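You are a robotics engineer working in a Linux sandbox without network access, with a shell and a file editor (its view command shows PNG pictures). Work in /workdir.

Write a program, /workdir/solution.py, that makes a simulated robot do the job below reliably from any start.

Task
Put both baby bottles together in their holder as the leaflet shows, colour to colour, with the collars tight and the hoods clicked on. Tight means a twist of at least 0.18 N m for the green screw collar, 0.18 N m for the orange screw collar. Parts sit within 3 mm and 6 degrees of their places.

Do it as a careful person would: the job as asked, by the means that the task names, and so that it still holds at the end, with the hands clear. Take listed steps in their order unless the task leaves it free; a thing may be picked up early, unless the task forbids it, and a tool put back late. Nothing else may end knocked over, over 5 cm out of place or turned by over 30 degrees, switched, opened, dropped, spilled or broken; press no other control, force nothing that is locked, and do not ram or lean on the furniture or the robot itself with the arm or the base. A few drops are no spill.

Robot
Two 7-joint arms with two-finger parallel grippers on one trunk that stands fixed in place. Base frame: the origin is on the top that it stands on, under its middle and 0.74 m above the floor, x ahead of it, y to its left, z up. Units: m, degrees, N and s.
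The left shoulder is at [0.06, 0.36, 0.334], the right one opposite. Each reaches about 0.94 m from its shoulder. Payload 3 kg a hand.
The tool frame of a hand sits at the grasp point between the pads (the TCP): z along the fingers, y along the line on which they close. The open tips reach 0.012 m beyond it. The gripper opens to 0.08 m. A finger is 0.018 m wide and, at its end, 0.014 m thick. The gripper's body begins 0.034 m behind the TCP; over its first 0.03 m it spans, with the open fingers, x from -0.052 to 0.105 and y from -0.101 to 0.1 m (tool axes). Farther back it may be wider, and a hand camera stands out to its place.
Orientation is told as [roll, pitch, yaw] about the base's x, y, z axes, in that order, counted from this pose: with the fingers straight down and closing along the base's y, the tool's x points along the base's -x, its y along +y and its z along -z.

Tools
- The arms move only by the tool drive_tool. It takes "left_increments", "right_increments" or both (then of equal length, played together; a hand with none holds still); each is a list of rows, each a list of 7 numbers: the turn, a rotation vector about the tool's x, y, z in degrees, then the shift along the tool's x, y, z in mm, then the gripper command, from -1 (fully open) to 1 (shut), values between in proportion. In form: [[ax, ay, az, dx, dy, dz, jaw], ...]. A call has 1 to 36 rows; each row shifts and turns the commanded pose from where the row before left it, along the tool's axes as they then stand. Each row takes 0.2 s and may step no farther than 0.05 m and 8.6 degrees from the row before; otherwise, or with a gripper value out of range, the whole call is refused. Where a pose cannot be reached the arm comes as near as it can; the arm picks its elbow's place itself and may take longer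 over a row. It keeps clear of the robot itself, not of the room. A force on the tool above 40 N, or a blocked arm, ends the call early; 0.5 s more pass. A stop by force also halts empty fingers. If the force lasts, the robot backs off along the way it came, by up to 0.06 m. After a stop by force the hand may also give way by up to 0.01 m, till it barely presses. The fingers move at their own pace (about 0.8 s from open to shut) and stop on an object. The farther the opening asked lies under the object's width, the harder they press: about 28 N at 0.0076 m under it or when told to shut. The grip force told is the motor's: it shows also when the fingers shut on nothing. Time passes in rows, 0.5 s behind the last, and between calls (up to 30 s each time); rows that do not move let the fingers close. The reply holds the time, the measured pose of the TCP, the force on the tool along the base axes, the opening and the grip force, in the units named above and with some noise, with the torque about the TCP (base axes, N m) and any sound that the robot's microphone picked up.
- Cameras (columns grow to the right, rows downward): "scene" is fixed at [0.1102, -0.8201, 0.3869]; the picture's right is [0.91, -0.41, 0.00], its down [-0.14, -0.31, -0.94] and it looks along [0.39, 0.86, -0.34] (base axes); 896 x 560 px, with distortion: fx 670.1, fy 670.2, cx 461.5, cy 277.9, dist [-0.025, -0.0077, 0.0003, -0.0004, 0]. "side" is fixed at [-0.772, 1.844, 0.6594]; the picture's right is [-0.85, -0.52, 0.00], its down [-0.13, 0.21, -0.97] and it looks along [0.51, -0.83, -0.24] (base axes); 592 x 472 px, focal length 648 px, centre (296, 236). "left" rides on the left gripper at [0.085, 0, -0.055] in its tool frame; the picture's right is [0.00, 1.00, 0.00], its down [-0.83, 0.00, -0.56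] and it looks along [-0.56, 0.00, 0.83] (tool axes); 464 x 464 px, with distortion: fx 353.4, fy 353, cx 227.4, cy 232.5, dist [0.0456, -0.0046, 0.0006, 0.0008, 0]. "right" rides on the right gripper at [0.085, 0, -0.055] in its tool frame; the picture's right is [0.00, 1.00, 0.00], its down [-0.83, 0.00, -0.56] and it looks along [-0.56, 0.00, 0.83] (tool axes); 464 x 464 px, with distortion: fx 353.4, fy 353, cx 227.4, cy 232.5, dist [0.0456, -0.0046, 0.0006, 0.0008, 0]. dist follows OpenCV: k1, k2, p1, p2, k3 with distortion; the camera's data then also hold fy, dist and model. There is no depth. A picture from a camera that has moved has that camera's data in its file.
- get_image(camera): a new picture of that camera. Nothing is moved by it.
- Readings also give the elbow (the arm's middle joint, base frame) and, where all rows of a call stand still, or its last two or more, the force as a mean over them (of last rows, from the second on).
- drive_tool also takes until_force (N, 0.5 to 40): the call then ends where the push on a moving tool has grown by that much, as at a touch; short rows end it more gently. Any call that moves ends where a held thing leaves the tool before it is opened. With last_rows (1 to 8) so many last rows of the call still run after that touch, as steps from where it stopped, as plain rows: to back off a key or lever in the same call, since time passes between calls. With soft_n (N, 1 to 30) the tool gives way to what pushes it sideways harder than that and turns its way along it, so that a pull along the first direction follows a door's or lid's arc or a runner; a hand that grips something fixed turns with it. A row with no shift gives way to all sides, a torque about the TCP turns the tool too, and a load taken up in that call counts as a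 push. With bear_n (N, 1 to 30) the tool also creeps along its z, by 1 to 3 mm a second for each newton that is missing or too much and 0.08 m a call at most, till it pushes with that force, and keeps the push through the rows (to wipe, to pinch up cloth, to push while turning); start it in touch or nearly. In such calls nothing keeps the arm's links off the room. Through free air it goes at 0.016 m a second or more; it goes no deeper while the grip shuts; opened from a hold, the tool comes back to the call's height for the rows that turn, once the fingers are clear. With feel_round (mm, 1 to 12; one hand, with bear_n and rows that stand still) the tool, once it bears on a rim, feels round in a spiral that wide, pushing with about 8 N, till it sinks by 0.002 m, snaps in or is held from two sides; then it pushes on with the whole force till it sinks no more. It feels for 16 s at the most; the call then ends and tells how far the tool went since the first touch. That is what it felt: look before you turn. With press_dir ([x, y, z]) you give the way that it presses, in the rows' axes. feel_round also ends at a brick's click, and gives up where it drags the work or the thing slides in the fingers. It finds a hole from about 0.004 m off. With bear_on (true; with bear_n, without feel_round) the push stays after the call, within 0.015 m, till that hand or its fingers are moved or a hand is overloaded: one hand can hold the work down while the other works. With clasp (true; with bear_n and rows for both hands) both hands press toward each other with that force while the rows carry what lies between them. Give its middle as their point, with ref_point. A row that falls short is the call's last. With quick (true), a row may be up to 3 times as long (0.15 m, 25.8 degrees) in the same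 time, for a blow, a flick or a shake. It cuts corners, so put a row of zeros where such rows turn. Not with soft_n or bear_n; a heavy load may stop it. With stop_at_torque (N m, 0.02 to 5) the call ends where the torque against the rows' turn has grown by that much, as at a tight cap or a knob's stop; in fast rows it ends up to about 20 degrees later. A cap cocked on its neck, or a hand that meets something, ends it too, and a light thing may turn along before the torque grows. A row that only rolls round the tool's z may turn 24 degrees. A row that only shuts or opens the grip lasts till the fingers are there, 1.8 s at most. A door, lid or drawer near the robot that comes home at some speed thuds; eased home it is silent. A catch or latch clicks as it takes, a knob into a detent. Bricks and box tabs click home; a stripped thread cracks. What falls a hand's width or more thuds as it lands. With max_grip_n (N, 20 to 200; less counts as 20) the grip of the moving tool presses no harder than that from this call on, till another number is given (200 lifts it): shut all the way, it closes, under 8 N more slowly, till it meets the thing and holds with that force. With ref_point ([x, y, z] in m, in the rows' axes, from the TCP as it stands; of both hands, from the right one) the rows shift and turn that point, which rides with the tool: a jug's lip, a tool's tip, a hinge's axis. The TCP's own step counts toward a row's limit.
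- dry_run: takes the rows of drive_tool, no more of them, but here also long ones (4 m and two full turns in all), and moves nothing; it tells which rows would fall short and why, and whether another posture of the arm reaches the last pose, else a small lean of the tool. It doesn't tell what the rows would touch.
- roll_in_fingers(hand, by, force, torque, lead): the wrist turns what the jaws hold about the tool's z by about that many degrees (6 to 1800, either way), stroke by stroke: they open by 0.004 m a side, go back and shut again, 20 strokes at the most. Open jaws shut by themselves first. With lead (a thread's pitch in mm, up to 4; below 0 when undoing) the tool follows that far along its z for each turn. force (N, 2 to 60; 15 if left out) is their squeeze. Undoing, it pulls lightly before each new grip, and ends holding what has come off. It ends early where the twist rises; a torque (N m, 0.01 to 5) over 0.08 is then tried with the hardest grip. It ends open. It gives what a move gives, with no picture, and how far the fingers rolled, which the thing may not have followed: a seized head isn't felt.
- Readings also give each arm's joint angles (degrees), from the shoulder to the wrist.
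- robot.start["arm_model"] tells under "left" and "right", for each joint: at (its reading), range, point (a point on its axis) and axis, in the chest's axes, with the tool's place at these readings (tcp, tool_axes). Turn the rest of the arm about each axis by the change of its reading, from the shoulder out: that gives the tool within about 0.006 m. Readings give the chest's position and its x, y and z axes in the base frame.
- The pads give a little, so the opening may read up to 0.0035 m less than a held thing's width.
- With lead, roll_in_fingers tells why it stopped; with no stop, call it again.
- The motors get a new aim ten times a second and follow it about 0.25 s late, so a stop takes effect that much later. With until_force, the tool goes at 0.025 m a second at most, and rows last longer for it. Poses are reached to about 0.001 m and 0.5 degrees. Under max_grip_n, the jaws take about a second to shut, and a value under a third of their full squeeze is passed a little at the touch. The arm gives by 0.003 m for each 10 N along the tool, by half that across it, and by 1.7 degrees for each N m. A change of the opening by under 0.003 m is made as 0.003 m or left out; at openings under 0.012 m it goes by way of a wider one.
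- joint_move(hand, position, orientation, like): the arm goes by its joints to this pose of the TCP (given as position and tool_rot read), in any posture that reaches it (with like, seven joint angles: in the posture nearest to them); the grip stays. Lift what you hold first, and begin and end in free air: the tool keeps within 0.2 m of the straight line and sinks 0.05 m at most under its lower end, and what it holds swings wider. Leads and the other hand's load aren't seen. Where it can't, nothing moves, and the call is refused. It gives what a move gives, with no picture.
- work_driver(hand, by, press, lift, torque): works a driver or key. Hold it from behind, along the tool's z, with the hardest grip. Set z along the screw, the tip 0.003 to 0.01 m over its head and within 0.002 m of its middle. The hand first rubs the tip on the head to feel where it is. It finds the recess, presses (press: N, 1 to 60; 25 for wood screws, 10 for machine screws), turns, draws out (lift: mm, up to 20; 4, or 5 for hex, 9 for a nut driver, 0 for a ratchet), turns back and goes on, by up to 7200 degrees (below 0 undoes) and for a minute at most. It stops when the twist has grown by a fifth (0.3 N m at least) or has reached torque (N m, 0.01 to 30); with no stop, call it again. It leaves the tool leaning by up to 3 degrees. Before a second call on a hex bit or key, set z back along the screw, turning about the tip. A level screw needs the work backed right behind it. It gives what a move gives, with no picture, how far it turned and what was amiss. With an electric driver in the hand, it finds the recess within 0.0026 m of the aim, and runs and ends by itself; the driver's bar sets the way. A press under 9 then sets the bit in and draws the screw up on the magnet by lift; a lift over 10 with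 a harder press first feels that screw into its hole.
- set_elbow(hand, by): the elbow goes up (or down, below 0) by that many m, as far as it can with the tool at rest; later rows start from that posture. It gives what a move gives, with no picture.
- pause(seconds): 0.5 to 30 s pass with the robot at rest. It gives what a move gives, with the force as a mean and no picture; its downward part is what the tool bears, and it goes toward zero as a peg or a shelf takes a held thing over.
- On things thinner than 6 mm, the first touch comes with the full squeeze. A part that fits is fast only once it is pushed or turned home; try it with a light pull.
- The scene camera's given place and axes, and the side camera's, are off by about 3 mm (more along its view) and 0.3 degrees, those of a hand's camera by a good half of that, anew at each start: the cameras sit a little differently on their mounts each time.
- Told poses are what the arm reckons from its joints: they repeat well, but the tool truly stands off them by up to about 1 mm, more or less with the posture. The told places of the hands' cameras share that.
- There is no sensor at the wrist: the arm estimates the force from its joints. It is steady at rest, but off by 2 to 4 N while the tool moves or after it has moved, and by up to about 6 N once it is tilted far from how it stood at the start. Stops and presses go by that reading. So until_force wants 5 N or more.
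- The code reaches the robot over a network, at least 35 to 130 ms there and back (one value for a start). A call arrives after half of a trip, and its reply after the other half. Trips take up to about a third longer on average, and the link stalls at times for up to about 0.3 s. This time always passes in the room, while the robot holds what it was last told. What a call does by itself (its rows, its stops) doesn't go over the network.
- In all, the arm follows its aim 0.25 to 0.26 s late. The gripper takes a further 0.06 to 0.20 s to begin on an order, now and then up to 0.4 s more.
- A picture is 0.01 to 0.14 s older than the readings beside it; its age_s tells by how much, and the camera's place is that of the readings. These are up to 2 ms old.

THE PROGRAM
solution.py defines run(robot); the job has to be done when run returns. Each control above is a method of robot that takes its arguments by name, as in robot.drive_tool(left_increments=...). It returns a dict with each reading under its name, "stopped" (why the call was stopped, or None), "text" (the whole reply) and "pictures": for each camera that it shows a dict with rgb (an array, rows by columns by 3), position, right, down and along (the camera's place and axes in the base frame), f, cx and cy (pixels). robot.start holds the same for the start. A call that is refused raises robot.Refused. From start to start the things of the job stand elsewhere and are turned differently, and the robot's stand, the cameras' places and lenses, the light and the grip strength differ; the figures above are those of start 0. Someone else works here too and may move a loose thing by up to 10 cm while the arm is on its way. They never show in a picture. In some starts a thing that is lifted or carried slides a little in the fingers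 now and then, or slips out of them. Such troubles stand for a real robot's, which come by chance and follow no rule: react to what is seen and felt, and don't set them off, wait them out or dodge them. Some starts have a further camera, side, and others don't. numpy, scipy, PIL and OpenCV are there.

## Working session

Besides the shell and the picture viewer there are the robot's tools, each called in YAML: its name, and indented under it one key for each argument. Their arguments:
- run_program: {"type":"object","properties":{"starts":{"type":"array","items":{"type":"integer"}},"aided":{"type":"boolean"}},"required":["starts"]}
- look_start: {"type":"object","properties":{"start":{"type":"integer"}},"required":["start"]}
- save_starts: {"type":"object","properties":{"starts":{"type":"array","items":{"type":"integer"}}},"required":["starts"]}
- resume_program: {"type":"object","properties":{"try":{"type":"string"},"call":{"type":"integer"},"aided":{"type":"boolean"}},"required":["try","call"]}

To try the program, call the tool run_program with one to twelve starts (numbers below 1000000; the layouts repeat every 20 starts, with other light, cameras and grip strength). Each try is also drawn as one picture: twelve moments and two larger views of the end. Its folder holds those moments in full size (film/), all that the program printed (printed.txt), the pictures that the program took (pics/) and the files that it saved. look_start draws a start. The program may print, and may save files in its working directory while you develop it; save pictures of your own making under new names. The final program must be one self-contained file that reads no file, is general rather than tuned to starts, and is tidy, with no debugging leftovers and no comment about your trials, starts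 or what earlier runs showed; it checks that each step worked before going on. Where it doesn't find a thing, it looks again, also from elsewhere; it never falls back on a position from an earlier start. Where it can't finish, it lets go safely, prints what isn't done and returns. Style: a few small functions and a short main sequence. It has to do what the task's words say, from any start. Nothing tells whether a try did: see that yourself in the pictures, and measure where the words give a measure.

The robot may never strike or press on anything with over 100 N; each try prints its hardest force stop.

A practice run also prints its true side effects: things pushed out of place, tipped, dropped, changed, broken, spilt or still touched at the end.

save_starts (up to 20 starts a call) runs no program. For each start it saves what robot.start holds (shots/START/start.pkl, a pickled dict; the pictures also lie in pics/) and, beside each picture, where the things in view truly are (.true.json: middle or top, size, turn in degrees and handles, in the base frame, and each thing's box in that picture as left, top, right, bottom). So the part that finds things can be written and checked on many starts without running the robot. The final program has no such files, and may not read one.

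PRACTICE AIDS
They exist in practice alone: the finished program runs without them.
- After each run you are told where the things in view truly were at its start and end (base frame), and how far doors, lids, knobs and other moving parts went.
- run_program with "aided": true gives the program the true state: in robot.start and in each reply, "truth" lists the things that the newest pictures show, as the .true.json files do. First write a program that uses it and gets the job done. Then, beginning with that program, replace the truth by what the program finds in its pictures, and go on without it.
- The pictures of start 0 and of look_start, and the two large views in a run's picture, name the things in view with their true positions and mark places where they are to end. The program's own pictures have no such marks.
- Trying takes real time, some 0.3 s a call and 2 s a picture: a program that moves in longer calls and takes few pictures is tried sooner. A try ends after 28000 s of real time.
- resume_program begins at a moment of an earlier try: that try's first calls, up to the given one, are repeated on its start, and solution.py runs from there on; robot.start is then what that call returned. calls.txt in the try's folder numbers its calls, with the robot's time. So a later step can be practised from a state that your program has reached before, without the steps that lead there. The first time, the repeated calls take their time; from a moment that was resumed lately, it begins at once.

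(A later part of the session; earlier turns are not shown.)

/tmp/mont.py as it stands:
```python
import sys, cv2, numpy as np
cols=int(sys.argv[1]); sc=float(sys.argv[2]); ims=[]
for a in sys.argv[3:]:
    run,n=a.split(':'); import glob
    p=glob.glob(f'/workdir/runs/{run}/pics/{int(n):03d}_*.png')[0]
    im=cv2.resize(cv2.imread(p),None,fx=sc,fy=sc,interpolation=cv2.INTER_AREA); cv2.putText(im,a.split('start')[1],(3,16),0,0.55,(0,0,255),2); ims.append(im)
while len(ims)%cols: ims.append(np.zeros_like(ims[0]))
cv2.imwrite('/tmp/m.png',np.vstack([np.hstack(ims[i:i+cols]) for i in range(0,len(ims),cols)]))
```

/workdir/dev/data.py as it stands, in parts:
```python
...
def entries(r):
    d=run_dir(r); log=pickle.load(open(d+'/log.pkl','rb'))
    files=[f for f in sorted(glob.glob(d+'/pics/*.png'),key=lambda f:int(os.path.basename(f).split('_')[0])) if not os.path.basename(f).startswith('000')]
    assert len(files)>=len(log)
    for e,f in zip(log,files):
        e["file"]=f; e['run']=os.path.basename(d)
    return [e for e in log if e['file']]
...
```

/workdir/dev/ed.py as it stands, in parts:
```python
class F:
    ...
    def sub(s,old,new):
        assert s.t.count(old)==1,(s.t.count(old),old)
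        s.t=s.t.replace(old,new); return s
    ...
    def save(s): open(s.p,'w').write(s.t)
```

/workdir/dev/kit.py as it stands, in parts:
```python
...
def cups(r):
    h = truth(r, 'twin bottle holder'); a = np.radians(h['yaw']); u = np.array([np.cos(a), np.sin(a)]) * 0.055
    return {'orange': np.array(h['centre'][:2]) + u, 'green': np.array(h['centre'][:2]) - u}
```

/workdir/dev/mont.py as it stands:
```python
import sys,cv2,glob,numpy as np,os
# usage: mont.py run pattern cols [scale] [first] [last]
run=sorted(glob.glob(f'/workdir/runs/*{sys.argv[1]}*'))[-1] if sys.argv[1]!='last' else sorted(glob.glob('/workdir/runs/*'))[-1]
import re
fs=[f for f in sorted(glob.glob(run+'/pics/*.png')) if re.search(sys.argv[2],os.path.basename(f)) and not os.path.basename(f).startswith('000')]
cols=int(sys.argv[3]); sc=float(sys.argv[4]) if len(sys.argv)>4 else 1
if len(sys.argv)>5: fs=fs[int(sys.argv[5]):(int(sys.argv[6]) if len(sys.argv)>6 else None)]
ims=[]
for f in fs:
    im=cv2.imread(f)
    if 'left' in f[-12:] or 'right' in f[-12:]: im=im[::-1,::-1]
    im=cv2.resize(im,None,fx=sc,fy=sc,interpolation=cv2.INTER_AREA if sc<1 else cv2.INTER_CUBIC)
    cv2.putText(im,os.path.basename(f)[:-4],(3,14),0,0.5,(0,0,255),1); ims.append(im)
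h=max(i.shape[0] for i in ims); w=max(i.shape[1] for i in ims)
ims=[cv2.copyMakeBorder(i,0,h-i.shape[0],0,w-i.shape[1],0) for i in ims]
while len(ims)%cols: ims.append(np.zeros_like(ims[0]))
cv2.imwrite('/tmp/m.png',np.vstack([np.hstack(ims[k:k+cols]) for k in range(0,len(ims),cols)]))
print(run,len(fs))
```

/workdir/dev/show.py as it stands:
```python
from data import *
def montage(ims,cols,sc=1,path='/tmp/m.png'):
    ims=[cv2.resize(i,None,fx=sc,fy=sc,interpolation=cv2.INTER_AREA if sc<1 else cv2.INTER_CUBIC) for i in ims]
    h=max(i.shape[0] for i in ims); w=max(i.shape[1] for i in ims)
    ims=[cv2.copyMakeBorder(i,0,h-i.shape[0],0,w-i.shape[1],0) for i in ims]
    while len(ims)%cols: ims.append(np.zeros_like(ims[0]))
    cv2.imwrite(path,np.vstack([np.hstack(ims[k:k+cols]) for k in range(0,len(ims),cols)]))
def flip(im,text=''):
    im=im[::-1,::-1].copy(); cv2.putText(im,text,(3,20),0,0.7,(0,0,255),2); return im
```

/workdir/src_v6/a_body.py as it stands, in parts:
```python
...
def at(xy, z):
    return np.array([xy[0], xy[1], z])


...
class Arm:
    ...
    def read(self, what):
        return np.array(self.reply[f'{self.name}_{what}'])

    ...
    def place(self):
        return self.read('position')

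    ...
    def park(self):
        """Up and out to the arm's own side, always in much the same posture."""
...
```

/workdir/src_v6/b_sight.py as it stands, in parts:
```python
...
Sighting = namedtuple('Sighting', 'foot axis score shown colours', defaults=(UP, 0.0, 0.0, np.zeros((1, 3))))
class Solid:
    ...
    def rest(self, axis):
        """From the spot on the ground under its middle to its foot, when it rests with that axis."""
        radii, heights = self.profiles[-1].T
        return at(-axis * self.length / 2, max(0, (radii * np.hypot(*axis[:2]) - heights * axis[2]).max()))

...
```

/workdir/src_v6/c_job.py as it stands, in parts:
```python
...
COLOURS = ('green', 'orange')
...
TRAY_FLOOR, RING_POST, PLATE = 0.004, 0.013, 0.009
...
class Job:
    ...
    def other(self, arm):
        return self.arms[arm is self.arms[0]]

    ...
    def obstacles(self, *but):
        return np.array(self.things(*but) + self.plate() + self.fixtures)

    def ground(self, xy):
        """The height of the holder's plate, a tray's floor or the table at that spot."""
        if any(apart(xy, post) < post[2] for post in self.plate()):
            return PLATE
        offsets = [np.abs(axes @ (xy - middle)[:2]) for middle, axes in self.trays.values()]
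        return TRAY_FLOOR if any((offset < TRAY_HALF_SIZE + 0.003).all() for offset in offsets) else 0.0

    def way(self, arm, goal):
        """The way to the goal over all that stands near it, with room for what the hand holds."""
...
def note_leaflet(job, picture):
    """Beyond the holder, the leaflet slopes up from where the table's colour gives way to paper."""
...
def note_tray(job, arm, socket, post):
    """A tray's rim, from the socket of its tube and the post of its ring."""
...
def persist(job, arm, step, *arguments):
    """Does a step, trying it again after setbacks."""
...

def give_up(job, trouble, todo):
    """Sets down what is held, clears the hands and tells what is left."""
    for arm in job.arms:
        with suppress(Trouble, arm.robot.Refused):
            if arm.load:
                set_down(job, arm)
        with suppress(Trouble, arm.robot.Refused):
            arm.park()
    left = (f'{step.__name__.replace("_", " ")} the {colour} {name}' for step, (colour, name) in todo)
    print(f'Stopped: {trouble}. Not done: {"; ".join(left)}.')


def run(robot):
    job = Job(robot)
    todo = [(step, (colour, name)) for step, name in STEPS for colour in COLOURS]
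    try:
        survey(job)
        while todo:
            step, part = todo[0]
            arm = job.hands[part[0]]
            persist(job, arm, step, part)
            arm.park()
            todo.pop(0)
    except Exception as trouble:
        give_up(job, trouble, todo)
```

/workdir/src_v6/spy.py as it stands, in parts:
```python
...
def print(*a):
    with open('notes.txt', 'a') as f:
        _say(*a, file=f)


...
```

View /tmp/m.png

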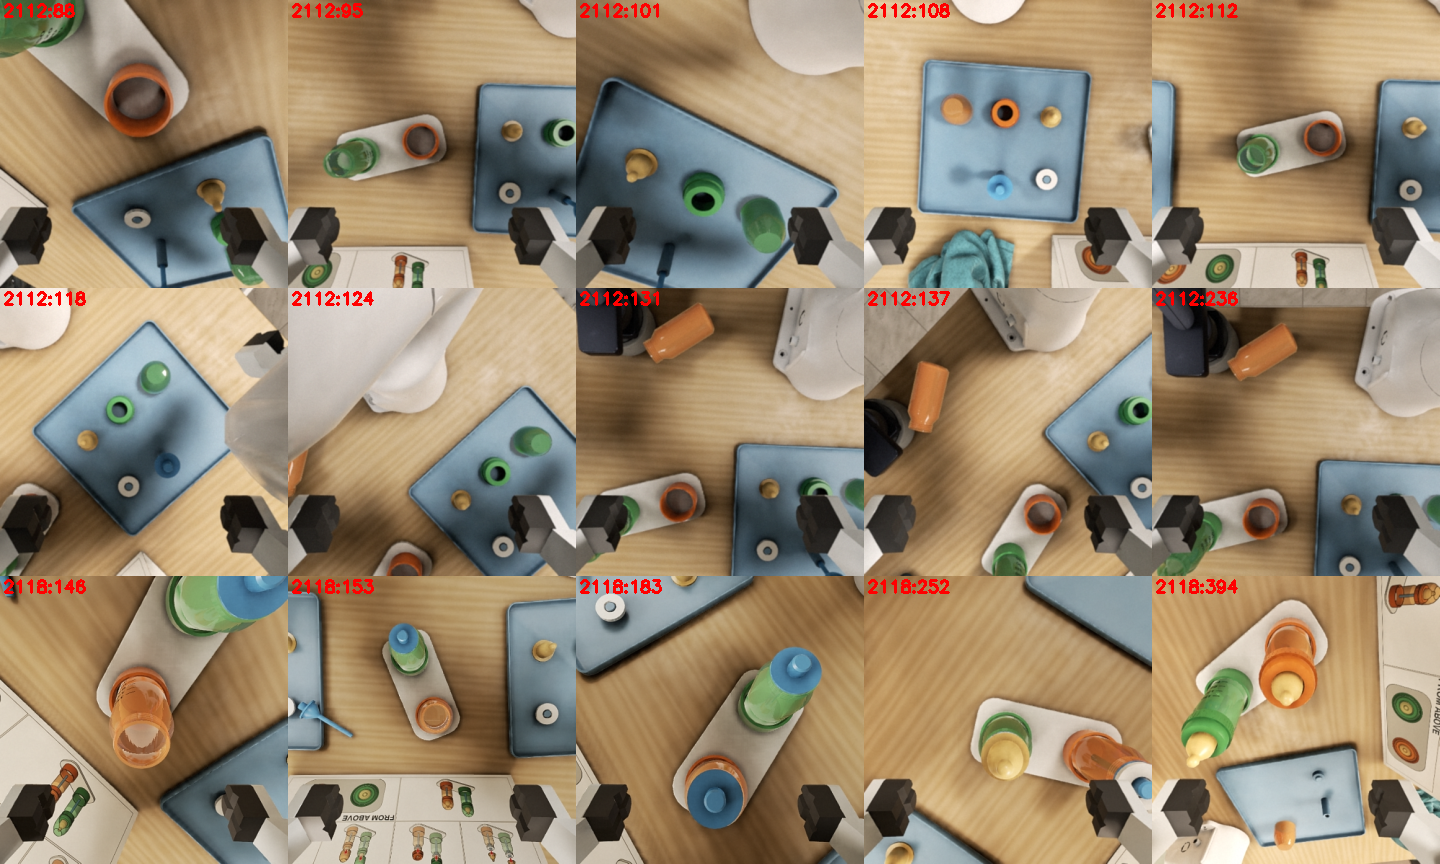

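```bash
cd /workdir && cp solution.py final_v1.py && sed -n 1,200p dev/mc.py; ls shots | head -3
```

```text
from show import *
import sys,time,multiprocessing as mp
def mod(d):
    g={}; exec(''.join(open(f'/workdir/{d}/{f}').read() for f in ('a_body.py','b_sight.py','c_job.py')),g); return g
G={d:mod(d) for d in sys.argv[2:]}
def build(g,e,es):
    class A(g['Arm']):
        def __init__(s,name):
            s.name=name; s.side=1 if name=='left' else -1; s.shoulder=np.array([0.06,0.36*s.side,0.334]); s.load=None
        pose=property(lambda s:g['Pose'](np.array([0.3,s.side*0.2,0.33]),0.0,30.0))
        def reaches(s,*way): return True
        def grip(s,*a,**k): raise StopIteration
    J=g['Job']; j=J.__new__(J); j.cups=dict(e['cups']); j.trays={}; j.fitted=e['fitted']; j.strayed=set(); j.fixtures=[g['TRUNK']]; j.setbacks=0
    j.loose={k:g['Sighting'](*v) for k,v in e['loose'].items() if v}; j.arms=[A('left'),A('right')]
    for arm,c in zip(j.arms,('green','orange')):
        e0=[x for x in es if (c,'ring') in x.get('loose',{})][0]
        g['note_tray'](j,arm,e0['loose'][c,'tube'][0],e0['loose'][c,'ring'][0])
    foot=[x for x in es if 'leaflet' in x['truth']][0]['truth']['leaflet']['centre'][0]-0.097
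    j.fixtures += [(foot + 0.015 + 0.72 * z, y, 0.02, z + 0.02) for y in np.arange(-0.24, 0.25, 0.02) for z in np.arange(0, 0.26, 0.02)]
    return j
RUNS=[os.path.basename(d) for d in sorted(glob.glob('/workdir/runs/032_*'))]
ES={r:entries(r) for r in RUNS}
def one(seed):
    rng=np.random.default_rng(seed); es=ES[RUNS[seed%10]]; name=list(G[sys.argv[2]]['KINDS'])[seed//10%6]
    cs=[e for e in es if e['label'] and e['label'][0]=='carry' and e['label'][1][1]==name]; e=cs[rng.integers(len(cs))]; part=e['label'][1]
    g=G[sys.argv[2]]; j=build(g,e,es); kind=g['KINDS'][name]; solid=g['SOLIDS'][name]; posts=j.obstacles(part); posts=posts[posts[:,3]>0.01]
    origin=[x for x in es if part in x.get('loose',{})][0]['loose'][part][0]
    tilt={'bottle':[90],'tube':[80],'ring':[0],'teat':[0,113],'collar':[0,179,112],'hood':[0,102]}[name]; tilt=tilt[rng.integers(len(tilt))]
    for _ in range(500):
        p=origin+(j.cups[part[0]]-origin)*rng.random()+rng.normal(size=3)*0.035; p[2]=j.ground(p); ax=g['tilted'](tilt,rng.random()*360); foot=p+solid.rest(ax)
        if all(g['room_at'](q,posts)>q[2] for q in g['posts_of'](kind.profile,foot,ax)) : break
    out=[]
    for d,g in G.items():
        j=build(g,e,es); j.loose[part]=g['Sighting'](foot,ax); j.strayed.add(part); arm=j.arms[part[0]=='orange']; t=time.time(); res=''
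        try:
            pose=g['plan_grasp'](j,arm,part); L=g['load_of'](part,j.loose[part],pose); res='ready' if L.tries else 'stand' if g['standing'](L)[0]<10 else 'move'
        except g['NoWay']:
            res='none'
            try: g['plan_grasp'](j,j.other(arm),part); res+='+other'
            except g['NoWay']: pass
            if os.environ.get('WHY'):
                for label,patch in (('wrist',('wrist_clearance',lambda *a:1)),):
                    old=g[patch[0]]; g[patch[0]]=patch[1]
                    try: g['plan_grasp'](j,arm,part); res+='+no'+label
                    except g['NoWay']: pass
                    g[patch[0]]=old
                try: g['plan_grasp'](j,arm,part,'green','orange'); res+='+nostacks'
                except g['NoWay']: pass
            if 'nudge' in g:
                try: g['nudge'](j,arm,part)
                except StopIteration: res+='+nudge'
                except g['NoWay']: pass
        out.append((res,round(time.time()-t,1)))
    return seed,name,tilt,p.round(3),j.cups[part[0]].round(3),out
if __name__=='__main__':
    with mp.Pool(2) as p: R=p.map(one,range(int(sys.argv[1])),1)
    pickle.dump(R,open('/tmp/mc.pkl','wb'))
    from collections import Counter
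    for k,d in enumerate(G):
        print(d,dict(Counter(r[5][k][0] for r in R)))
        for n in G[d]['KINDS']: print('  ',n,dict(Counter(r[5][k][0] for r in R if r[1]==n)),'t',max(r[5][k][1] for r in R if r[1]==n))
0
1
10
```

```bash
cd /workdir && cat > dev/mc2.py <<'E'
from show import *
import sys,time,multiprocessing as mp
def mod(d):
    g={}; exec(''.join(open(f'/workdir/{d}/{f}').read() for f in ('a_body.py','b_sight.py','c_job.py')),g); return g
def build(g,e,es):
    class A(g['Arm']):
        def __init__(s,name):
            s.name=name; s.side=1 if name=='left' else -1; s.shoulder=np.array([0.06,0.36*s.side,0.334]); s.load=None
        pose=property(lambda s:g['Pose'](np.array([0.3,s.side*0.2,0.33]),0.0,30.0))
        def reaches(s,*way): return True
    J=g['Job']; j=J.__new__(J); j.cups=dict(e['cups']); j.trays={}; j.fitted=e['fitted']; j.strayed=set(); j.fixtures=[g['TRUNK']]; j.setbacks=0
    j.loose={k:g['Sighting'](*v) for k,v in e['loose'].items() if v}; j.arms=[A('left'),A('right')]
    for arm,c in zip(j.arms,('green','orange')):
        e0=[x for x in es if (c,'ring') in x.get('loose',{})][0]
        g['note_tray'](j,arm,e0['loose'][c,'tube'][0],e0['loose'][c,'ring'][0])
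    foot=[x for x in es if 'leaflet' in x['truth']][0]['truth']['leaflet']['centre'][0]-0.097
    j.fixtures += [(foot + 0.015 + 0.72 * z, y, 0.02, z + 0.02) for y in np.arange(-0.24, 0.25, 0.02) for z in np.arange(0, 0.26, 0.02)]
    j.leaf=foot
    return j
def plan(g,j,arm,part):
    kind,seen=g['KINDS'][part[1]],j.loose[part]
    top=max(p[3] for p in g['posts_of'](kind.profile,seen.foot,seen.axis))
    ap=lambda pose:j.way(arm,g['raised'](pose,max(top+0.045,pose.place[2]+0.04,0.09)))
    try: return g['best_pose'](j,arm,g['grasp_choices'](j,arm,part),(kind.width,kind.opening),[part],lambda p:ap(p)+[p])
    except g['Setback']: return None
RUNS=[os.path.basename(d) for d in sorted(glob.glob('/workdir/runs/032_*'))]
ES={r:entries(r) for r in RUNS}
if __name__=='__main__':
    g=mod('src'); es=ES[RUNS[0]]; part=('orange','bottle')
    e=[e for e in es if e['label'] and e['label'][0]=='carry' and e['label'][1]==part][0]
    for mid,yaw in (((0.022,0.096),-59),((0.022,0.096),-70),((0.1,0.0),90),((0.09,0.05),120),((0.13,0.0),180),((0.05,-0.1),30)):
        j=build(g,e,es); ax=g['tilted'](90,yaw); j.loose[part]=g['Sighting'](np.array([*mid,0])+g['SOLIDS']['bottle'].rest(ax),ax); j.strayed.add(part)
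        print(mid,yaw,[(a.name,(p:=plan(g,j,a,part)) and (p.place.round(3).tolist(),round(p.yaw),p.lean)) for a in j.arms])
E
cd dev && python3 mc2.py
```

```text
(0.022, 0.096) -59 [('left', ([0.002, 0.129, 0.026], -59, -15)), ('right', None)]
(0.022, 0.096) -70 [('left', ([0.009, 0.132, 0.026], -60, -15)), ('right', None)]
(0.1, 0.0) 90 [('left', None), ('right', ([0.1, -0.037, 0.026], 110, -25))]
(0.09, 0.05) 120 [('left', ([0.108, 0.018, 0.026], -40, 30)), ('right', ([0.108, 0.018, 0.026], 140, -25))]
(0.13, 0.0) 180 [('left', ([0.167, -0.0, 0.026], 0, 20)), ('right', ([0.167, -0.0, 0.026], 0, 20))]
(0.05, -0.1) 30 [('left', ([0.076, -0.085, 0.026], 10, 45)), ('right', ([0.076, -0.085, 0.026], 10, 45))]
```

```bash
cd /workdir/dev && cat > mc3.py <<'E'
from mc2 import *
G={d:mod(d) for d in sys.argv[2:]}
def one(seed):
    rng=np.random.default_rng(seed); es=ES[RUNS[seed%10]]; g=G[sys.argv[2]]; name=list(g['KINDS'])[seed//10%6]
    cs=[e for e in es if e['label'] and e['label'][0]=='carry' and e['label'][1][1]==name]; e=cs[rng.integers(len(cs))]; part=e['label'][1]
    j=build(g,e,es); kind=g['KINDS'][name]; solid=g['SOLIDS'][name]; posts=j.obstacles(part); posts=posts[posts[:,3]>0.01]
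    posts=np.vstack([posts,[(0.0,0.36,0.1,1),(0.0,-0.36,0.1,1)]]); posts[(posts[:,0]==0)&(posts[:,1]==0),2]=0.045
    origin=[x for x in es if part in x.get('loose',{})][0]['loose'][part][0]
    tilt={'bottle':[90],'tube':[80],'ring':[0],'teat':[0,113],'collar':[0,179,112],'hood':[0,102]}[name]; tilt=tilt[rng.integers(len(tilt))]
    free=lambda p,ax: all(g['room_at'](q,posts)>q[2] for q in g['posts_of'](kind.profile,p+solid.rest(ax),ax))
    for _ in range(500):
        p=origin+(j.cups[part[0]]-origin)*rng.random()+rng.normal(size=3)*0.045; p[2]=j.ground(p); yaw=rng.random()*360; ax=g['tilted'](tilt,yaw)
        if free(p,ax): break
    if name=='bottle':
        for _ in range(int(rng.exponential(0.15)/0.004)):
            q=p+g['heading'](yaw+90)*0.004
            if not free(q,ax) or q[0]<-0.05: break
            p=q
    out=[]
    for d,g in G.items():
        j=build(g,e,es); j.loose[part]=g['Sighting'](p+solid.rest(ax),ax); j.strayed.add(part); arm=j.arms[part[0]=='orange']
        out.append('own' if plan(g,j,arm,part) else 'other' if plan(g,j,j.other(arm),part) else 'none')
    near=min(g['apart'](p,c) for c in j.cups.values())
    return seed,name,tilt,p.round(3),round(near,3),round(j.leaf-p[0],3),out
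if __name__=='__main__':
    with mp.Pool(2) as p: R=p.map(one,range(int(sys.argv[1])),1)
    from collections import Counter
    for k,d in enumerate(G):
        print(d,dict(Counter(r[6][k] for r in R)))
        for n in G[d]['KINDS']: print('  ',n,dict(Counter(r[6][k] for r in R if r[1]==n)))
    for r in R:
        if r[6][-1]=='none': print(r[1],r[2],r[3][:2],'cup',r[4],'leaf',r[5])
E
nproc; time timeout 560 python3 mc3.py 240 src
```

```text
2
src {'own': 219, 'none': 19, 'other': 2}
   bottle {'own': 38, 'none': 2}
   tube {'own': 37, 'none': 3}
   ring {'own': 33, 'none': 6, 'other': 1}
   teat {'own': 34, 'none': 5, 'other': 1}
   collar {'own': 38, 'none': 2}
   hood {'own': 39, 'none': 1}
bottle 90 [0.491 0.079] cup 0.174 leaf 0.031
ring 0 [0.386 0.05 ] cup 0.057 leaf 0.14
ring 0 [ 0.349 -0.038] cup 0.058 leaf 0.129
teat 0 [ 0.42  -0.005] cup 0.058 leaf 0.106
collar 112 [ 0.295 -0.067] cup 0.067 leaf 0.227
ring 0 [0.369 0.043] cup 0.054 leaf 0.119
ring 0 [0.399 0.07 ] cup 0.072 leaf 0.079
teat 113 [ 0.372 -0.084] cup 0.046 leaf 0.108
teat 113 [0.357 0.061] cup 0.087 leaf 0.179
collar 112 [ 0.394 -0.081] cup 0.077 leaf 0.134
hood 102 [ 0.363 -0.061] cup 0.061 leaf 0.163
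bottle 90 [ 0.477 -0.09 ] cup 0.129 leaf 0.036
ring 0 [ 0.34  -0.082] cup 0.059 leaf 0.14
teat 113 [ 0.348 -0.079] cup 0.05 leaf 0.132
tube 80 [0.464 0.006] cup 0.078 leaf 0.064
tube 80 [0.421 0.02 ] cup 0.043 leaf 0.107
tube 80 [0.385 0.004] cup 0.04 leaf 0.093
ring 0 [0.338 0.05 ] cup 0.056 leaf 0.188
teat 113 [ 0.308 -0.044] cup 0.069 leaf 0.218
real	1m56.753s
user	3m50.274s
sys	0m1.099s
```

```bash
cd /workdir && python3 - <<'E'
import sys; sys.path.insert(0,'dev')
from ed import F
f=F('c_job.py')
f.sub('''def give_up(job, trouble, todo):''','''def carry_out(job, step, part):
    """Does a step with the hand of that colour; a stray part that this hand cannot get is left to the other."""
    arm = job.hands[part[0]]
    try:
        persist(job, arm, step, part)
    except Trouble:
        if step is not put_on or arm.load:
            raise
        arm.park()
        arm = job.other(arm)
        persist(job, arm, step, part)
    arm.park()


def give_up(job, trouble, todo):''')
f.sub('''            step, part = todo[0]
            arm = job.hands[part[0]]
            persist(job, arm, step, part)
            arm.park()
            todo.pop(0)
''','''            carry_out(job, *todo[0])
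            todo.pop(0)
''')
f.save()
E
cat dev/mk.sh; tail -32 src/spy.py
cat > src/t_stub.py <<'E'


def survey(job):
    true = {('green','tube'):(0.417,0.342),('green','ring'):(0.414,0.257),('green','teat'):(0.299,0.261),('green','collar'):(0.302,0.346),('green','hood'):(0.306,0.431),
            ('orange','tube'):(0.407,-0.338),('orange','ring'):(0.413,-0.253),('orange','teat'):(0.298,-0.245),('orange','collar'):(0.292,-0.33),('orange','hood'):(0.286,-0.415)}
    job.fitted['green']['bottle'] = 0.009
    for arm in job.arms:
        arm.park()
    for arm in job.arms:
        above = persist(job, arm, set_up_camera)
        arm.park()
    job.loose = {p: Sighting(at(xy, RING_POST if p[1] == 'ring' else TRAY_FLOOR)) for p, xy in true.items()}
    job.hands = dict(zip(COLOURS, job.arms))
    for c, arm in job.hands.items():
        note_tray(job, arm, job.loose[c, 'tube'].foot, job.loose[c, 'ring'].foot)
        arm.last_held_at = np.array([0.32, 0.1, 0.23])
    note_leaflet(job, above)


_carry_out = carry_out
TRIES = 12


def carry_out(job, step, part):
    if part != ('green', 'bottle') and part[1] in ('bottle', 'tube'):
        _carry_out(job, step, part)
E
cat src/a_body.py src/b_sight.py src/c_job.py src/t_stub.py src/spy.py | sed 's/^_SPY, _JOB, _DROPS, _DROP_RATE = .*/_SPY, _JOB, _DROPS, _DROP_RATE = [], [], {}, 0.0/' > solution.py; python3 -c "import ast;ast.parse(open('solution.py').read())"
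```

```text
#!/bin/bash
cd /workdir
if [ "$1" = final ]; then cat src/a_body.py src/b_sight.py src/c_job.py > solution.py; else cat src/a_body.py src/b_sight.py src/c_job.py src/spy.py > solution.py; fi
python3 -c "import solution" && wc -l solution.py; python3 -m pyflakes solution.py 2>/dev/null
        k = int(share * (len(rows) - 1))
        if k:
            _drive(self, rows[:k])
        note('FORCED DROP', self.load.part, self.place)
        self.set_jaws(float(self.read('width')) + 0.006 if self.load.part[1] != 'teat' else 0.034)
        rows = [row[:6] + [self.jaw] for row in rows[k:k + 5]]
    r = _drive(self, rows, **o)
    if o.get('max_grip_n') == 28:
        k = spy.known.get(spy.label[1])
        note('  stroke w', self.read('width'), 'T %.2f H %.2f' % (self.read('torque')[2], before - self.reply[other + '_torque'][2]), 'F', self.read('ft_force'), 'd', _mm(self.place - p0), *([k['centre'][2], (k['yaw'] - spy.known[spy.label[1][0], 'bottle']['yaw']) % 360, k['tilt']] if k else []))
    elif not r:
        note('  touch', self.place, self.read('ft_force'))
    return r


Arm.drive = _logged
_run = run


def run(robot):
    spy = Spy(robot)
    dice = np.random.default_rng(int(abs(robot.start['right_position'][0] * 1e4 + robot.start['left_position'][1] * 1e7)))
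    _DROPS.update({(c, n): dice.random() for c in COLOURS for n in KINDS if dice.random() < _DROP_RATE})
    try:
        _run(spy)
    except Exception:
        import traceback
        print(traceback.format_exc())
        _say(traceback.format_exc()[-600:])
    finally:
        spy.close()
        _say(''.join(l for l in open('notes.txt') if 'Stopped' in l)[:100])
```

resume_program:
  try: "039_start2112"
  call: 202
  aided: true

```text
start 2112: the program ran to its end; ended at 913 s after 1 calls; force stops 0; side effects: none; picture: runs/040_start2112/film.png
truly, at the start (base frame, m): twin bottle holder middle [0.329, 0.037, 0.019], turned 103.0 degrees; green baby bottle middle [0.421, 0.426, 0.062], turned -92.0 degrees; blue vent tube middle [0.417, 0.342, 0.056], turned -92.0 degrees; white vent ring middle [0.414, 0.257, 0.015], turned -92.0 degrees; baby bottle teat middle [0.299, 0.261, 0.023], turned -92.0 degrees; orange baby bottle middle [0.401, -0.423, 0.062], turned -94.0 degrees; blue vent tube middle [0.407, -0.338, 0.056], turned -94.0 degrees; white vent ring middle [0.413, -0.253, 0.015], turned -94.0 degrees; baby bottle teat middle [0.298, -0.245, 0.023], turned -94.0 degrees; green screw collar middle [0.302, 0.346, 0.017], turned -92.0 degrees; green teat hood middle [0.306, 0.431, 0.029], turned -92.0 degrees; orange screw collar middle [0.292, -0.33, 0.017], turned -94.0 degrees; orange teat hood middle [0.286, -0.415, 0.029], turned -94.0 degrees; teal t-shirt middle [0.613, -0.411, 0.032], its own corners (two of the hem, then the upper outer ends) [[0.534, -0.415, 0.001], [0.606, -0.407, 0.001], [0.662, -0.509, 0.001], [0.558, -0.334, 0.001]], the middle of its top edge [0.697, -0.433, 0.005], 21% lying open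; baby bottle leaflet middle [0.619, -0.029, 0.133], turned -90.0 degrees; second bottle tray middle [0.347, -0.334, 0.022], turned -94.0 degrees
truly, at the end (base frame, m): twin bottle holder middle [0.33, 0.037, 0.019], turned 103.0 degrees; green baby bottle middle [0.342, -0.016, 0.067], turned -176.0 degrees; blue vent tube middle [0.417, 0.342, 0.056], turned -92.0 degrees; white vent ring middle [0.414, 0.257, 0.015], turned -92.0 degrees; baby bottle teat middle [0.299, 0.261, 0.023], turned -92.0 degrees; orange baby bottle middle [0.022, 0.096, 0.026], turned 31.0 degrees; blue vent tube middle [0.407, -0.338, 0.056], turned -94.0 degrees; white vent ring middle [0.413, -0.253, 0.015], turned -94.0 degrees; baby bottle teat middle [0.298, -0.245, 0.023], turned -94.0 degrees; green screw collar middle [0.302, 0.346, 0.017], turned -92.0 degrees; green teat hood middle [0.306, 0.431, 0.029], turned -92.0 degrees; orange screw collar middle [0.292, -0.33, 0.017], turned -94.0 degrees; orange teat hood middle [0.286, -0.415, 0.029], turned -94.0 degrees; first bottle tray middle [0.357, 0.344, 0.022], turned -92.0 degrees; second bottle tray middle [0.347, -0.334, 0.022], turned -94.0 degrees; teal t-shirt middle [0.613, -0.411, 0.032], its own corners (two of the hem, then the upper outer ends) [[0.534, -0.415, 0.001], [0.606, -0.407, 0.001], [0.662, -0.509, 0.001], [0.558, -0.334, 0.001]], the middle of its top edge [0.697, -0.433, 0.005], 21% lying open
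n.py", line 1570, in run
    _run(spy)
    ~~~~^^^^^
  File "solution.py", line 1286, in run
    job = Job(robot)
  File "solution.py", line 1481, in <lambda>
    Job.__init__ = lambda self, robot: (_JOB.append(self), _init(self, robot))[1]
                                                           ~~~~~^^^^^^^^^^^^^
  File "solution.py", line 597, in __init__
    self.arms = [Arm(robot, 'left'), Arm(robot, 'right')]
                 ~~~^^^^^^^^^^^^^^^
  File "solution.py", line 121, in __init__
    shot = robot.start['pictures'][name]
           ~~~~~~~~~~~~~~~~~~~~~~~^^^^^^
KeyError: 'left'
```

```bash
cd /workdir && cat >> src/t_stub.py <<'E'


_real_run = run


def run(robot):
    robot.start['pictures'] = {n: robot.get_image(camera=n)['pictures'][n] for n in ('left', 'right')}
    _real_run(robot)
E
cat src/a_body.py src/b_sight.py src/c_job.py src/t_stub.py src/spy.py | sed 's/^_SPY, _JOB, _DROPS, _DROP_RATE = .*/_SPY, _JOB, _DROPS, _DROP_RATE = [], [], {}, 0.0/' > solution.py; python3 -c "import ast;ast.parse(open('solution.py').read())"; grep -n "def carry_out" solution.py
```

```text
1259:def carry_out(job, step, part):
1318:def carry_out(job, step, part):
```

resume_program:
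  try: "039_start2112"
  call: 202
  aided: true

```text
start 2112: the program ran to its end; ended at 1927 s after 201 calls; force stops 0; side effects: none; picture: runs/041_start2112/film.png
truly, at the start (base frame, m): twin bottle holder middle [0.329, 0.037, 0.019], turned 103.0 degrees; green baby bottle middle [0.421, 0.426, 0.062], turned -92.0 degrees; blue vent tube middle [0.417, 0.342, 0.056], turned -92.0 degrees; white vent ring middle [0.414, 0.257, 0.015], turned -92.0 degrees; baby bottle teat middle [0.299, 0.261, 0.023], turned -92.0 degrees; orange baby bottle middle [0.401, -0.423, 0.062], turned -94.0 degrees; blue vent tube middle [0.407, -0.338, 0.056], turned -94.0 degrees; white vent ring middle [0.413, -0.253, 0.015], turned -94.0 degrees; baby bottle teat middle [0.298, -0.245, 0.023], turned -94.0 degrees; green screw collar middle [0.302, 0.346, 0.017], turned -92.0 degrees; green teat hood middle [0.306, 0.431, 0.029], turned -92.0 degrees; orange screw collar middle [0.292, -0.33, 0.017], turned -94.0 degrees; orange teat hood middle [0.286, -0.415, 0.029], turned -94.0 degrees; teal t-shirt middle [0.613, -0.411, 0.032], its own corners (two of the hem, then the upper outer ends) [[0.534, -0.415, 0.001], [0.606, -0.407, 0.001], [0.662, -0.509, 0.001], [0.558, -0.334, 0.001]], the middle of its top edge [0.697, -0.433, 0.005], 21% lying open; baby bottle leaflet middle [0.619, -0.029, 0.133], turned -90.0 degrees; second bottle tray middle [0.347, -0.334, 0.022], turned -94.0 degrees
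truly, at the end (base frame, m): twin bottle holder middle [0.33, 0.037, 0.019], turned 103.0 degrees; green baby bottle middle [0.342, -0.016, 0.067], turned -176.0 degrees; blue vent tube middle [0.417, 0.342, 0.056], turned -92.0 degrees; white vent ring middle [0.414, 0.257, 0.015], turned -92.0 degrees; baby bottle teat middle [0.299, 0.261, 0.023], turned -92.0 degrees; orange baby bottle middle [0.022, 0.096, 0.026], turned 31.0 degrees; blue vent tube middle [0.407, -0.338, 0.056], turned -94.0 degrees; white vent ring middle [0.413, -0.253, 0.015], turned -94.0 degrees; baby bottle teat middle [0.298, -0.245, 0.023], turned -94.0 degrees; green screw collar middle [0.302, 0.346, 0.017], turned -92.0 degrees; green teat hood middle [0.306, 0.431, 0.029], turned -92.0 degrees; orange screw collar middle [0.292, -0.33, 0.017], turned -94.0 degrees; orange teat hood middle [0.286, -0.415, 0.029], turned -94.0 degrees; first bottle tray middle [0.357, 0.344, 0.022], turned -92.0 degrees; second bottle tray middle [0.347, -0.334, 0.022], turned -94.0 degrees; teal t-shirt middle [0.613, -0.411, 0.032], its own corners (two of the hem, then the upper outer ends) [[0.534, -0.415, 0.001], [0.606, -0.407, 0.001], [0.662, -0.509, 0.001], [0.558, -0.334, 0.001]], the middle of its top edge [0.697, -0.433, 0.005], 21% lying open
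Stopped: no clear way for the hand. Not done: put on the orange bottle; put on the green tube; put o
```

```bash
cd /workdir && cp final_v1.py solution.py && cut -c1-150 runs/041_start2112/notes.txt | awk 'NR<8 || NR>26' | head -40; awk '{print $4}' runs/041_start2112/calls.txt | tail -90 | uniq -c | tr '\n' ' ' | tr -s ' '
```

```text
28 t958 survey [(array([ 0.2,  1.1, -1.7]), array([1., 1., 1.])), (array([1.9, 0.6, 1.9]), array([1.05, 1.01, 0.94]))] leaflet 0.524 0.522 worst 0.0
32 t965 !! NOT seated ('orange', 'bottle') dz 4.7 tilt 3.3 off 0.8 score 0.23 tint 0.98 err [295.   -4.5  45.7] true tilt 90
33 t965 on stack ('orange', 'bottle') None
50 t1097 found again ('orange', 'bottle') [0.0238 0.0951 0.03  ] tilt 88 to -58 score 0.59 err [ 1.8 -0.9  4. ] true tilt 90
50 t1097 !! Setback in put_on ('put_on', ('orange', 'bottle')) the part does not sit right
55 t1131 found again ('orange', 'bottle') [0.0231 0.0971 0.03  ] tilt 96 to -61 score 0.65 err [1.1 1.1 4. ] true tilt 90
55 t1131 !! Setback in fetch ('fetch', ('orange', 'bottle')) no clear way for the hand
105 t1470 !! Setback in fetch ('fetch', ('orange', 'bottle')) no clear way for the hand
142 t1512 found again ('orange', 'bottle') [0.0232 0.0969 0.03  ] tilt 97 to -61 score 0.57 err [1.2 0.9 4. ] true tilt 90
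142 t1512 !! Setback in fetch ('fetch', ('orange', 'bottle')) no clear way for the hand
147 t1546 found again ('orange', 'bottle') [0.0233 0.097  0.03  ] tilt 96 to -61 score 0.57 err [1.3 1.  4. ] true tilt 90
147 t1546 !! Setback in fetch ('fetch', ('orange', 'bottle')) no clear way for the hand
152 t1580 found again ('orange', 'bottle') [0.0241 0.0944 0.03  ] tilt 83 to -57 score 0.55 err [ 2.1 -1.6  4. ] true tilt 90
152 t1580 !! Setback in fetch ('fetch', ('orange', 'bottle')) no clear way for the hand
157 t1616 found again ('orange', 'bottle') [0.0238 0.0951 0.03  ] tilt 86 to -58 score 0.57 err [ 1.8 -0.9  4. ] true tilt 90
157 t1616 !! Setback in fetch ('fetch', ('orange', 'bottle')) no clear way for the hand
162 t1650 found again ('orange', 'bottle') [0.024  0.0948 0.03  ] tilt 85 to -58 score 0.56 err [ 2.  -1.2  4. ] true tilt 90
162 t1650 !! Setback in fetch ('fetch', ('orange', 'bottle')) no clear way for the hand
167 t1684 found again ('orange', 'bottle') [0.0238 0.0951 0.03  ] tilt 86 to -58 score 0.56 err [ 1.8 -0.9  4. ] true tilt 90
167 t1684 !! Setback in fetch ('fetch', ('orange', 'bottle')) no clear way for the hand
172 t1720 found again ('orange', 'bottle') [0.0242 0.0944 0.03  ] tilt 85 to -58 score 0.55 err [ 2.2 -1.6  4. ] true tilt 90
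172 t1720 !! Setback in fetch ('fetch', ('orange', 'bottle')) no clear way for the hand
177 t1754 found again ('orange', 'bottle') [0.0238 0.0949 0.03  ] tilt 85 to -58 score 0.55 err [ 1.8 -1.1  4. ] true tilt 90
177 t1754 !! Setback in fetch ('fetch', ('orange', 'bottle')) no clear way for the hand
182 t1788 found again ('orange', 'bottle') [0.0241 0.0942 0.03  ] tilt 84 to -58 score 0.57 err [ 2.1 -1.8  4. ] true tilt 90
182 t1788 !! Setback in fetch ('fetch', ('orange', 'bottle')) no clear way for the hand
187 t1824 found again ('orange', 'bottle') [0.024  0.0947 0.03  ] tilt 84 to -57 score 0.56 err [ 2.  -1.3  4. ] true tilt 90
187 t1824 !! Setback in fetch ('fetch', ('orange', 'bottle')) no clear way for the hand
192 t1858 found again ('orange', 'bottle') [0.0242 0.0945 0.03  ] tilt 85 to -57 score 0.56 err [ 2.2 -1.5  4. ] true tilt 90
192 t1858 !! Setback in fetch ('fetch', ('orange', 'bottle')) no clear way for the hand
197 t1892 found again ('orange', 'bottle') [0.0245 0.0949 0.03  ] tilt 85 to -57 score 0.57 err [ 2.5 -1.1  4. ] true tilt 90
197 t1892 !! Setback in fetch ('fetch', ('orange', 'bottle')) no clear way for the hand
Stopped: no clear way for the hand. Not done: put on the orange bottle; put on the green tube; put on the orange tube; put on the green ring; put on t
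END green [('bottle', 1, 0.0, 0), ('tube', 366, -33.0, 0), ('ring', 283, -114.8, 0), ('teat', 281, -128.0, 0), ('collar', 365, -107.5, 0), ('hood', 44
END orange [('bottle', 296, -41.0, 90), ('tube', 438, -33.0, 0), ('ring', 357, -114.8, 0), ('teat', 336, -128.0, 0), ('collar', 421, -107.5, 0), ('hoo
 29 dry_run 1 drive_tool 1 get_image 2 drive_tool 1 dry_run 1 drive_tool 1 get_image 2 drive_tool 1 dry_run 1 drive_tool 1 get_image 2 drive_tool 1 dry_run 1 drive_tool 1 get_image 2 drive_tool 1 dry_run 1 drive_tool 1 get_image 2 drive_tool 1 dry_run 1 drive_tool 1 get_image 2 drive_tool 1 dry_run 1 drive_tool 1 get_image 2 drive_tool 1 dry_run 1 drive_tool 1 get_image 2 drive_tool 1 dry_run 1 drive_tool 1 get_image 2 drive_tool 1 dry_run 1 drive_tool 1 get_image 2 drive_tool 1 dry_run 1 drive_tool 1 get_image 2 drive_tool 1 dry_run 1 drive_tool 1 get_image 3 drive_tool 1 get_image 
```

```bash
cd /workdir/dev && cat > /tmp/q.py <<'E'
import sys; sys.path.insert(0,'/workdir/dev')
from mc2 import *
from collections import Counter
g=mod('src'); es=ES[RUNS[0]]; part=('orange','bottle')
e=[e for e in es if e['label'] and e['label'][0]=='carry' and e['label'][1]==part][0]
j=build(g,e,es); ax=g['tilted'](86,-58); j.loose[part]=g['Sighting'](np.array([0.0238,0.0951,0.004])+g['SOLIDS']['bottle'].rest(ax),ax); j.strayed.add(part)
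posts=j.obstacles(part); kind=g['KINDS']['bottle']
for arm in j.arms:
    rows=[]
    for cost,p in g['grasp_choices'](j,arm,part):
        st=g['apart'](p.place+g['tilted'](p.lean,p.yaw)*0.19,arm.shoulder); c=g['clearance'](p,(kind.width,kind.opening),posts); w=g['wrist_clearance'](p,arm.shoulder,posts)
        off=p.place[2]+g['body_height'](p.lean)-0.006
        if c>-0.005 and off>0: rows.append((round(min(c,w,st-0.2),3),round(p.yaw),p.lean,p.place.round(3).tolist(),'c',round(c,3),'w',round(w,3),'st',round(st,3)))
    print(arm.name,len(rows)); [print('  ',r) for r in sorted(rows,reverse=True)[:12:2]]
E
python3 /tmp/q.py; python3 -c "
import cv2
im=cv2.imread('/workdir/runs/039_start2112/pics/000_side.png'); cv2.imwrite('/tmp/m.png',im)"
```

```text
left 115
   (0.018, -218, 45, [0.005, 0.126, 0.04], 'c', 0.018, 'w', 0.068, 'st', 0.221)
   (0.018, -218, 45, [0.005, 0.126, 0.032], 'c', 0.018, 'w', 0.068, 'st', 0.221)
   (0.017, -218, 55, [0.005, 0.125, 0.036], 'c', 0.017, 'w', 0.062, 'st', 0.226)
   (0.013, -218, 30, [0.004, 0.126, 0.039], 'c', 0.013, 'w', 0.075, 'st', 0.219)
   (0.013, -218, 30, [0.004, 0.126, 0.031], 'c', 0.013, 'w', 0.075, 'st', 0.219)
   (0.01, -38, -25, [0.004, 0.127, 0.035], 'c', 0.01, 'w', 0.077, 'st', 0.219)
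right 88
   (-0.008, 102, 55, [0.005, 0.126, 0.036], 'c', 0.02, 'w', -0.008, 'st', 0.644)
   (-0.009, 102, 55, [0.005, 0.126, 0.04], 'c', 0.02, 'w', -0.009, 'st', 0.644)
   (-0.013, 112, 55, [0.005, 0.125, 0.032], 'c', 0.02, 'w', -0.013, 'st', 0.64)
   (-0.015, 102, 55, [0.013, 0.12, 0.042], 'c', 0.02, 'w', -0.015, 'st', 0.637)
   (-0.019, 122, 55, [0.005, 0.125, 0.032], 'c', 0.02, 'w', -0.019, 'st', 0.632)
   (-0.02, 112, 55, [0.011, 0.12, 0.042], 'c', 0.02, 'w', -0.02, 'st', 0.634)
```

View /tmp/m.png

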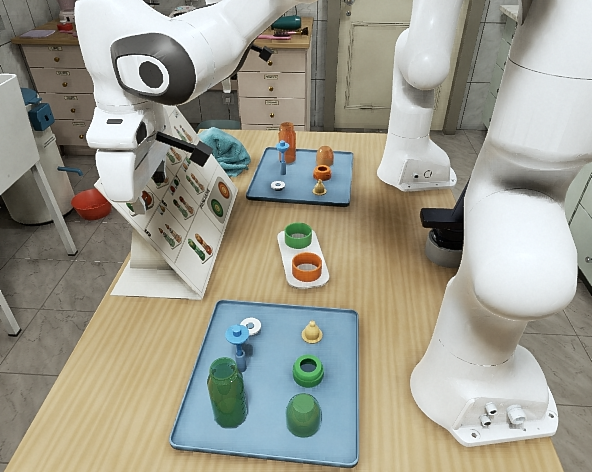

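```bash
cd /workdir && cp src_v6/c_job.py src/c_job.py && dev/mk.sh final && md5sum solution.py final_v1.py runs/039_start2119/solution.py && python3 - <<'E'
import glob,os,re,itertools
for d in sorted(glob.glob('runs/03[89]_*')):
    ps=[os.path.basename(p)[:-4].split('_') for p in sorted(glob.glob(d+'/pics/*.png'))]
    ps=[(int(n),c[0]) for n,c in ps if int(n) and c in('left','right')]
    groups=[(c,[n for n,_ in g]) for c,g in itertools.groupby(ps,key=lambda p:p[1])]
    nominal=[5,5]+[5]*9+[6,1,1,1,1,6,5,2,2]
    print(d[-4:],[len(g) for c,g in groups], [ (k,g) for k,(c,g) in enumerate(groups) if len(g)>(nominal[k] if k<len(nominal) else 0)] if d[-4:]!='2112' else '')
E
```

```text
1283 solution.py
```

```bash
cd /workdir && md5sum solution.py final_v1.py runs/039_start2119/solution.py; python3 - <<'E'
import glob,os,re,itertools
for d in sorted(glob.glob('runs/03[89]_*')):
    ps=[os.path.basename(p)[:-4].split('_') for p in sorted(glob.glob(d+'/pics/*.png'))]
    ps=[(int(n),c[0]) for n,c in ps if int(n) and c in('left','right')]
    groups=[(c,[n for n,_ in g]) for c,g in itertools.groupby(ps,key=lambda p:p[1])]
    print(d[-4:],len(ps),[g for k,(c,g) in enumerate(groups) if len(g)>5+(k in (11,12,14,15,16))] if d[-4:]!='2112' else '')
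E
```

```text
cf185e9e7416f69e61d2bf370407b97d  solution.py
cf185e9e7416f69e61d2bf370407b97d  final_v1.py
cf185e9e7416f69e61d2bf370407b97d  runs/039_start2119/solution.py
1100 93 [[224, 226, 228, 235, 243, 246, 247, 252, 254, 256, 273, 275, 277, 283, 293], [469, 474, 476, 478, 485, 487, 489, 495, 507]]
1101 89 [[48, 50, 53, 60, 63, 64, 68, 74, 77, 79, 87, 95], [255, 260, 265, 268, 270, 276, 285]]
1102 80 []
1103 80 []
1104 81 [[206, 208, 210, 216, 225, 227]]
1105 80 []
1106 80 []
1107 80 []
1108 80 []
1109 80 []
2110 82 [[437, 441, 446, 448, 450, 456, 469]]
2111 87 [[48, 50, 53, 60, 63, 64, 68, 74, 77, 79, 87, 97]]
2112 45 
2113 80 []
2114 80 []
2115 80 []
2116 83 [[250, 252, 257, 263, 265, 267, 272, 284]]
2117 82 [[458, 461, 467, 469, 471, 477, 487]]
2118 87 [[132, 134, 137, 146, 148, 149, 153, 159, 162, 164, 169, 183]]
2119 94 [[428, 433, 438, 443, 445, 447, 452, 454, 456, 461, 463, 465, 471, 473, 475, 480, 482, 484, 490, 502]]
```

```bash
cd /workdir && P=038_start; Q=039_start; python3 /tmp/mont.py 6 0.5 ${P}1101:48 ${P}1101:60 ${P}1101:68 ${P}1101:255 ${P}1101:260 ${P}1104:225 ${Q}2111:48 ${Q}2111:60 ${Q}2111:68 ${Q}2110:441 ${Q}2116:252 ${Q}2116:257 ${Q}2117:458 ${Q}2117:461 ${Q}2119:433 ${Q}2119:438 ${Q}2119:443 ${Q}2119:447 ${Q}2119:452 ${Q}2119:456 ${Q}2119:461 ${Q}2119:465 ${Q}2119:471 ${Q}2119:484
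```

```text
(no output)
```

View /tmp/m.png

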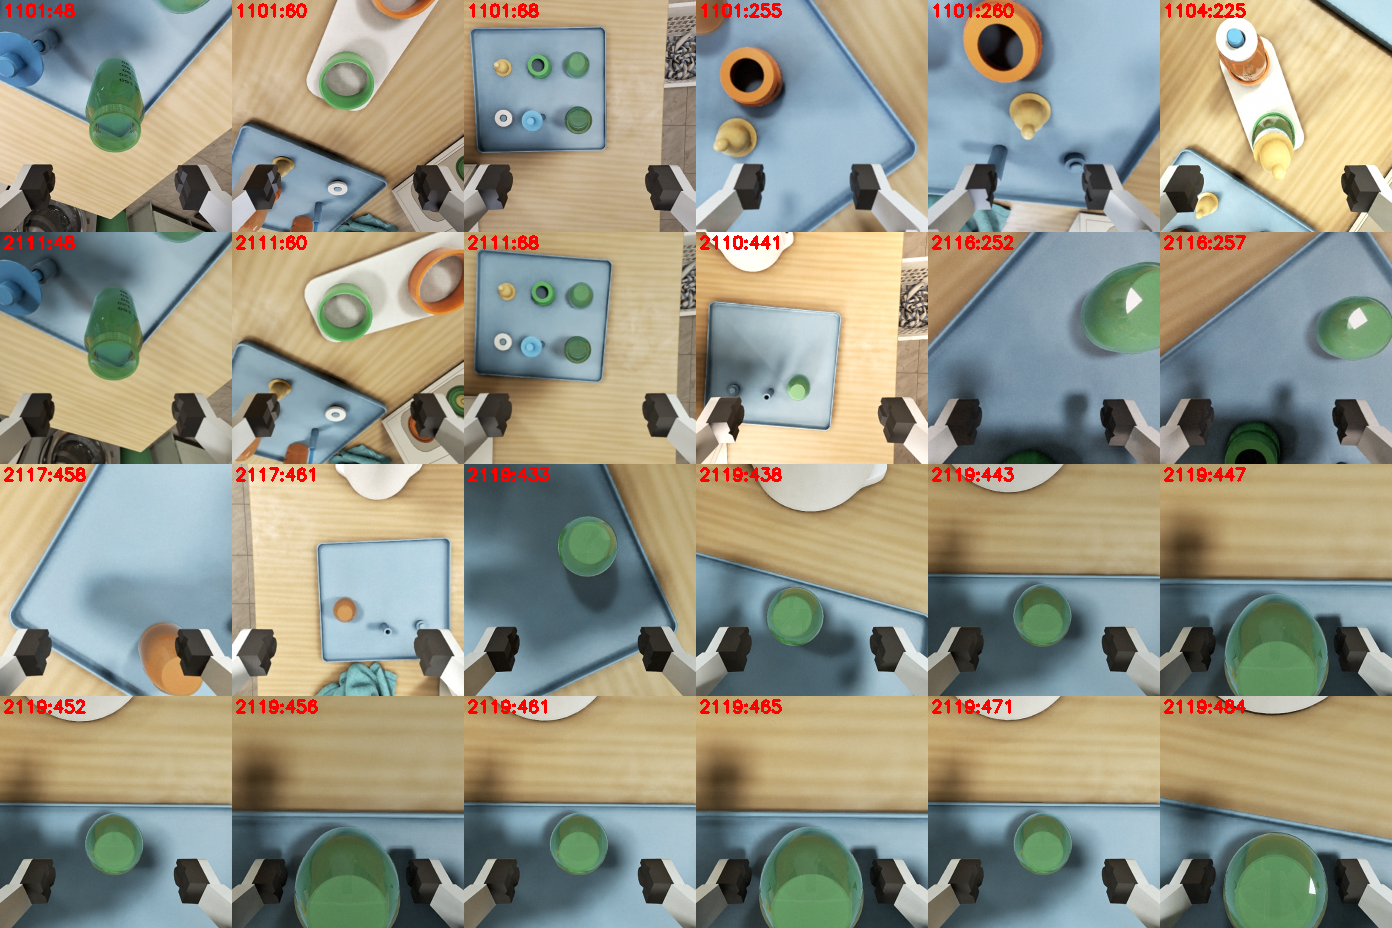

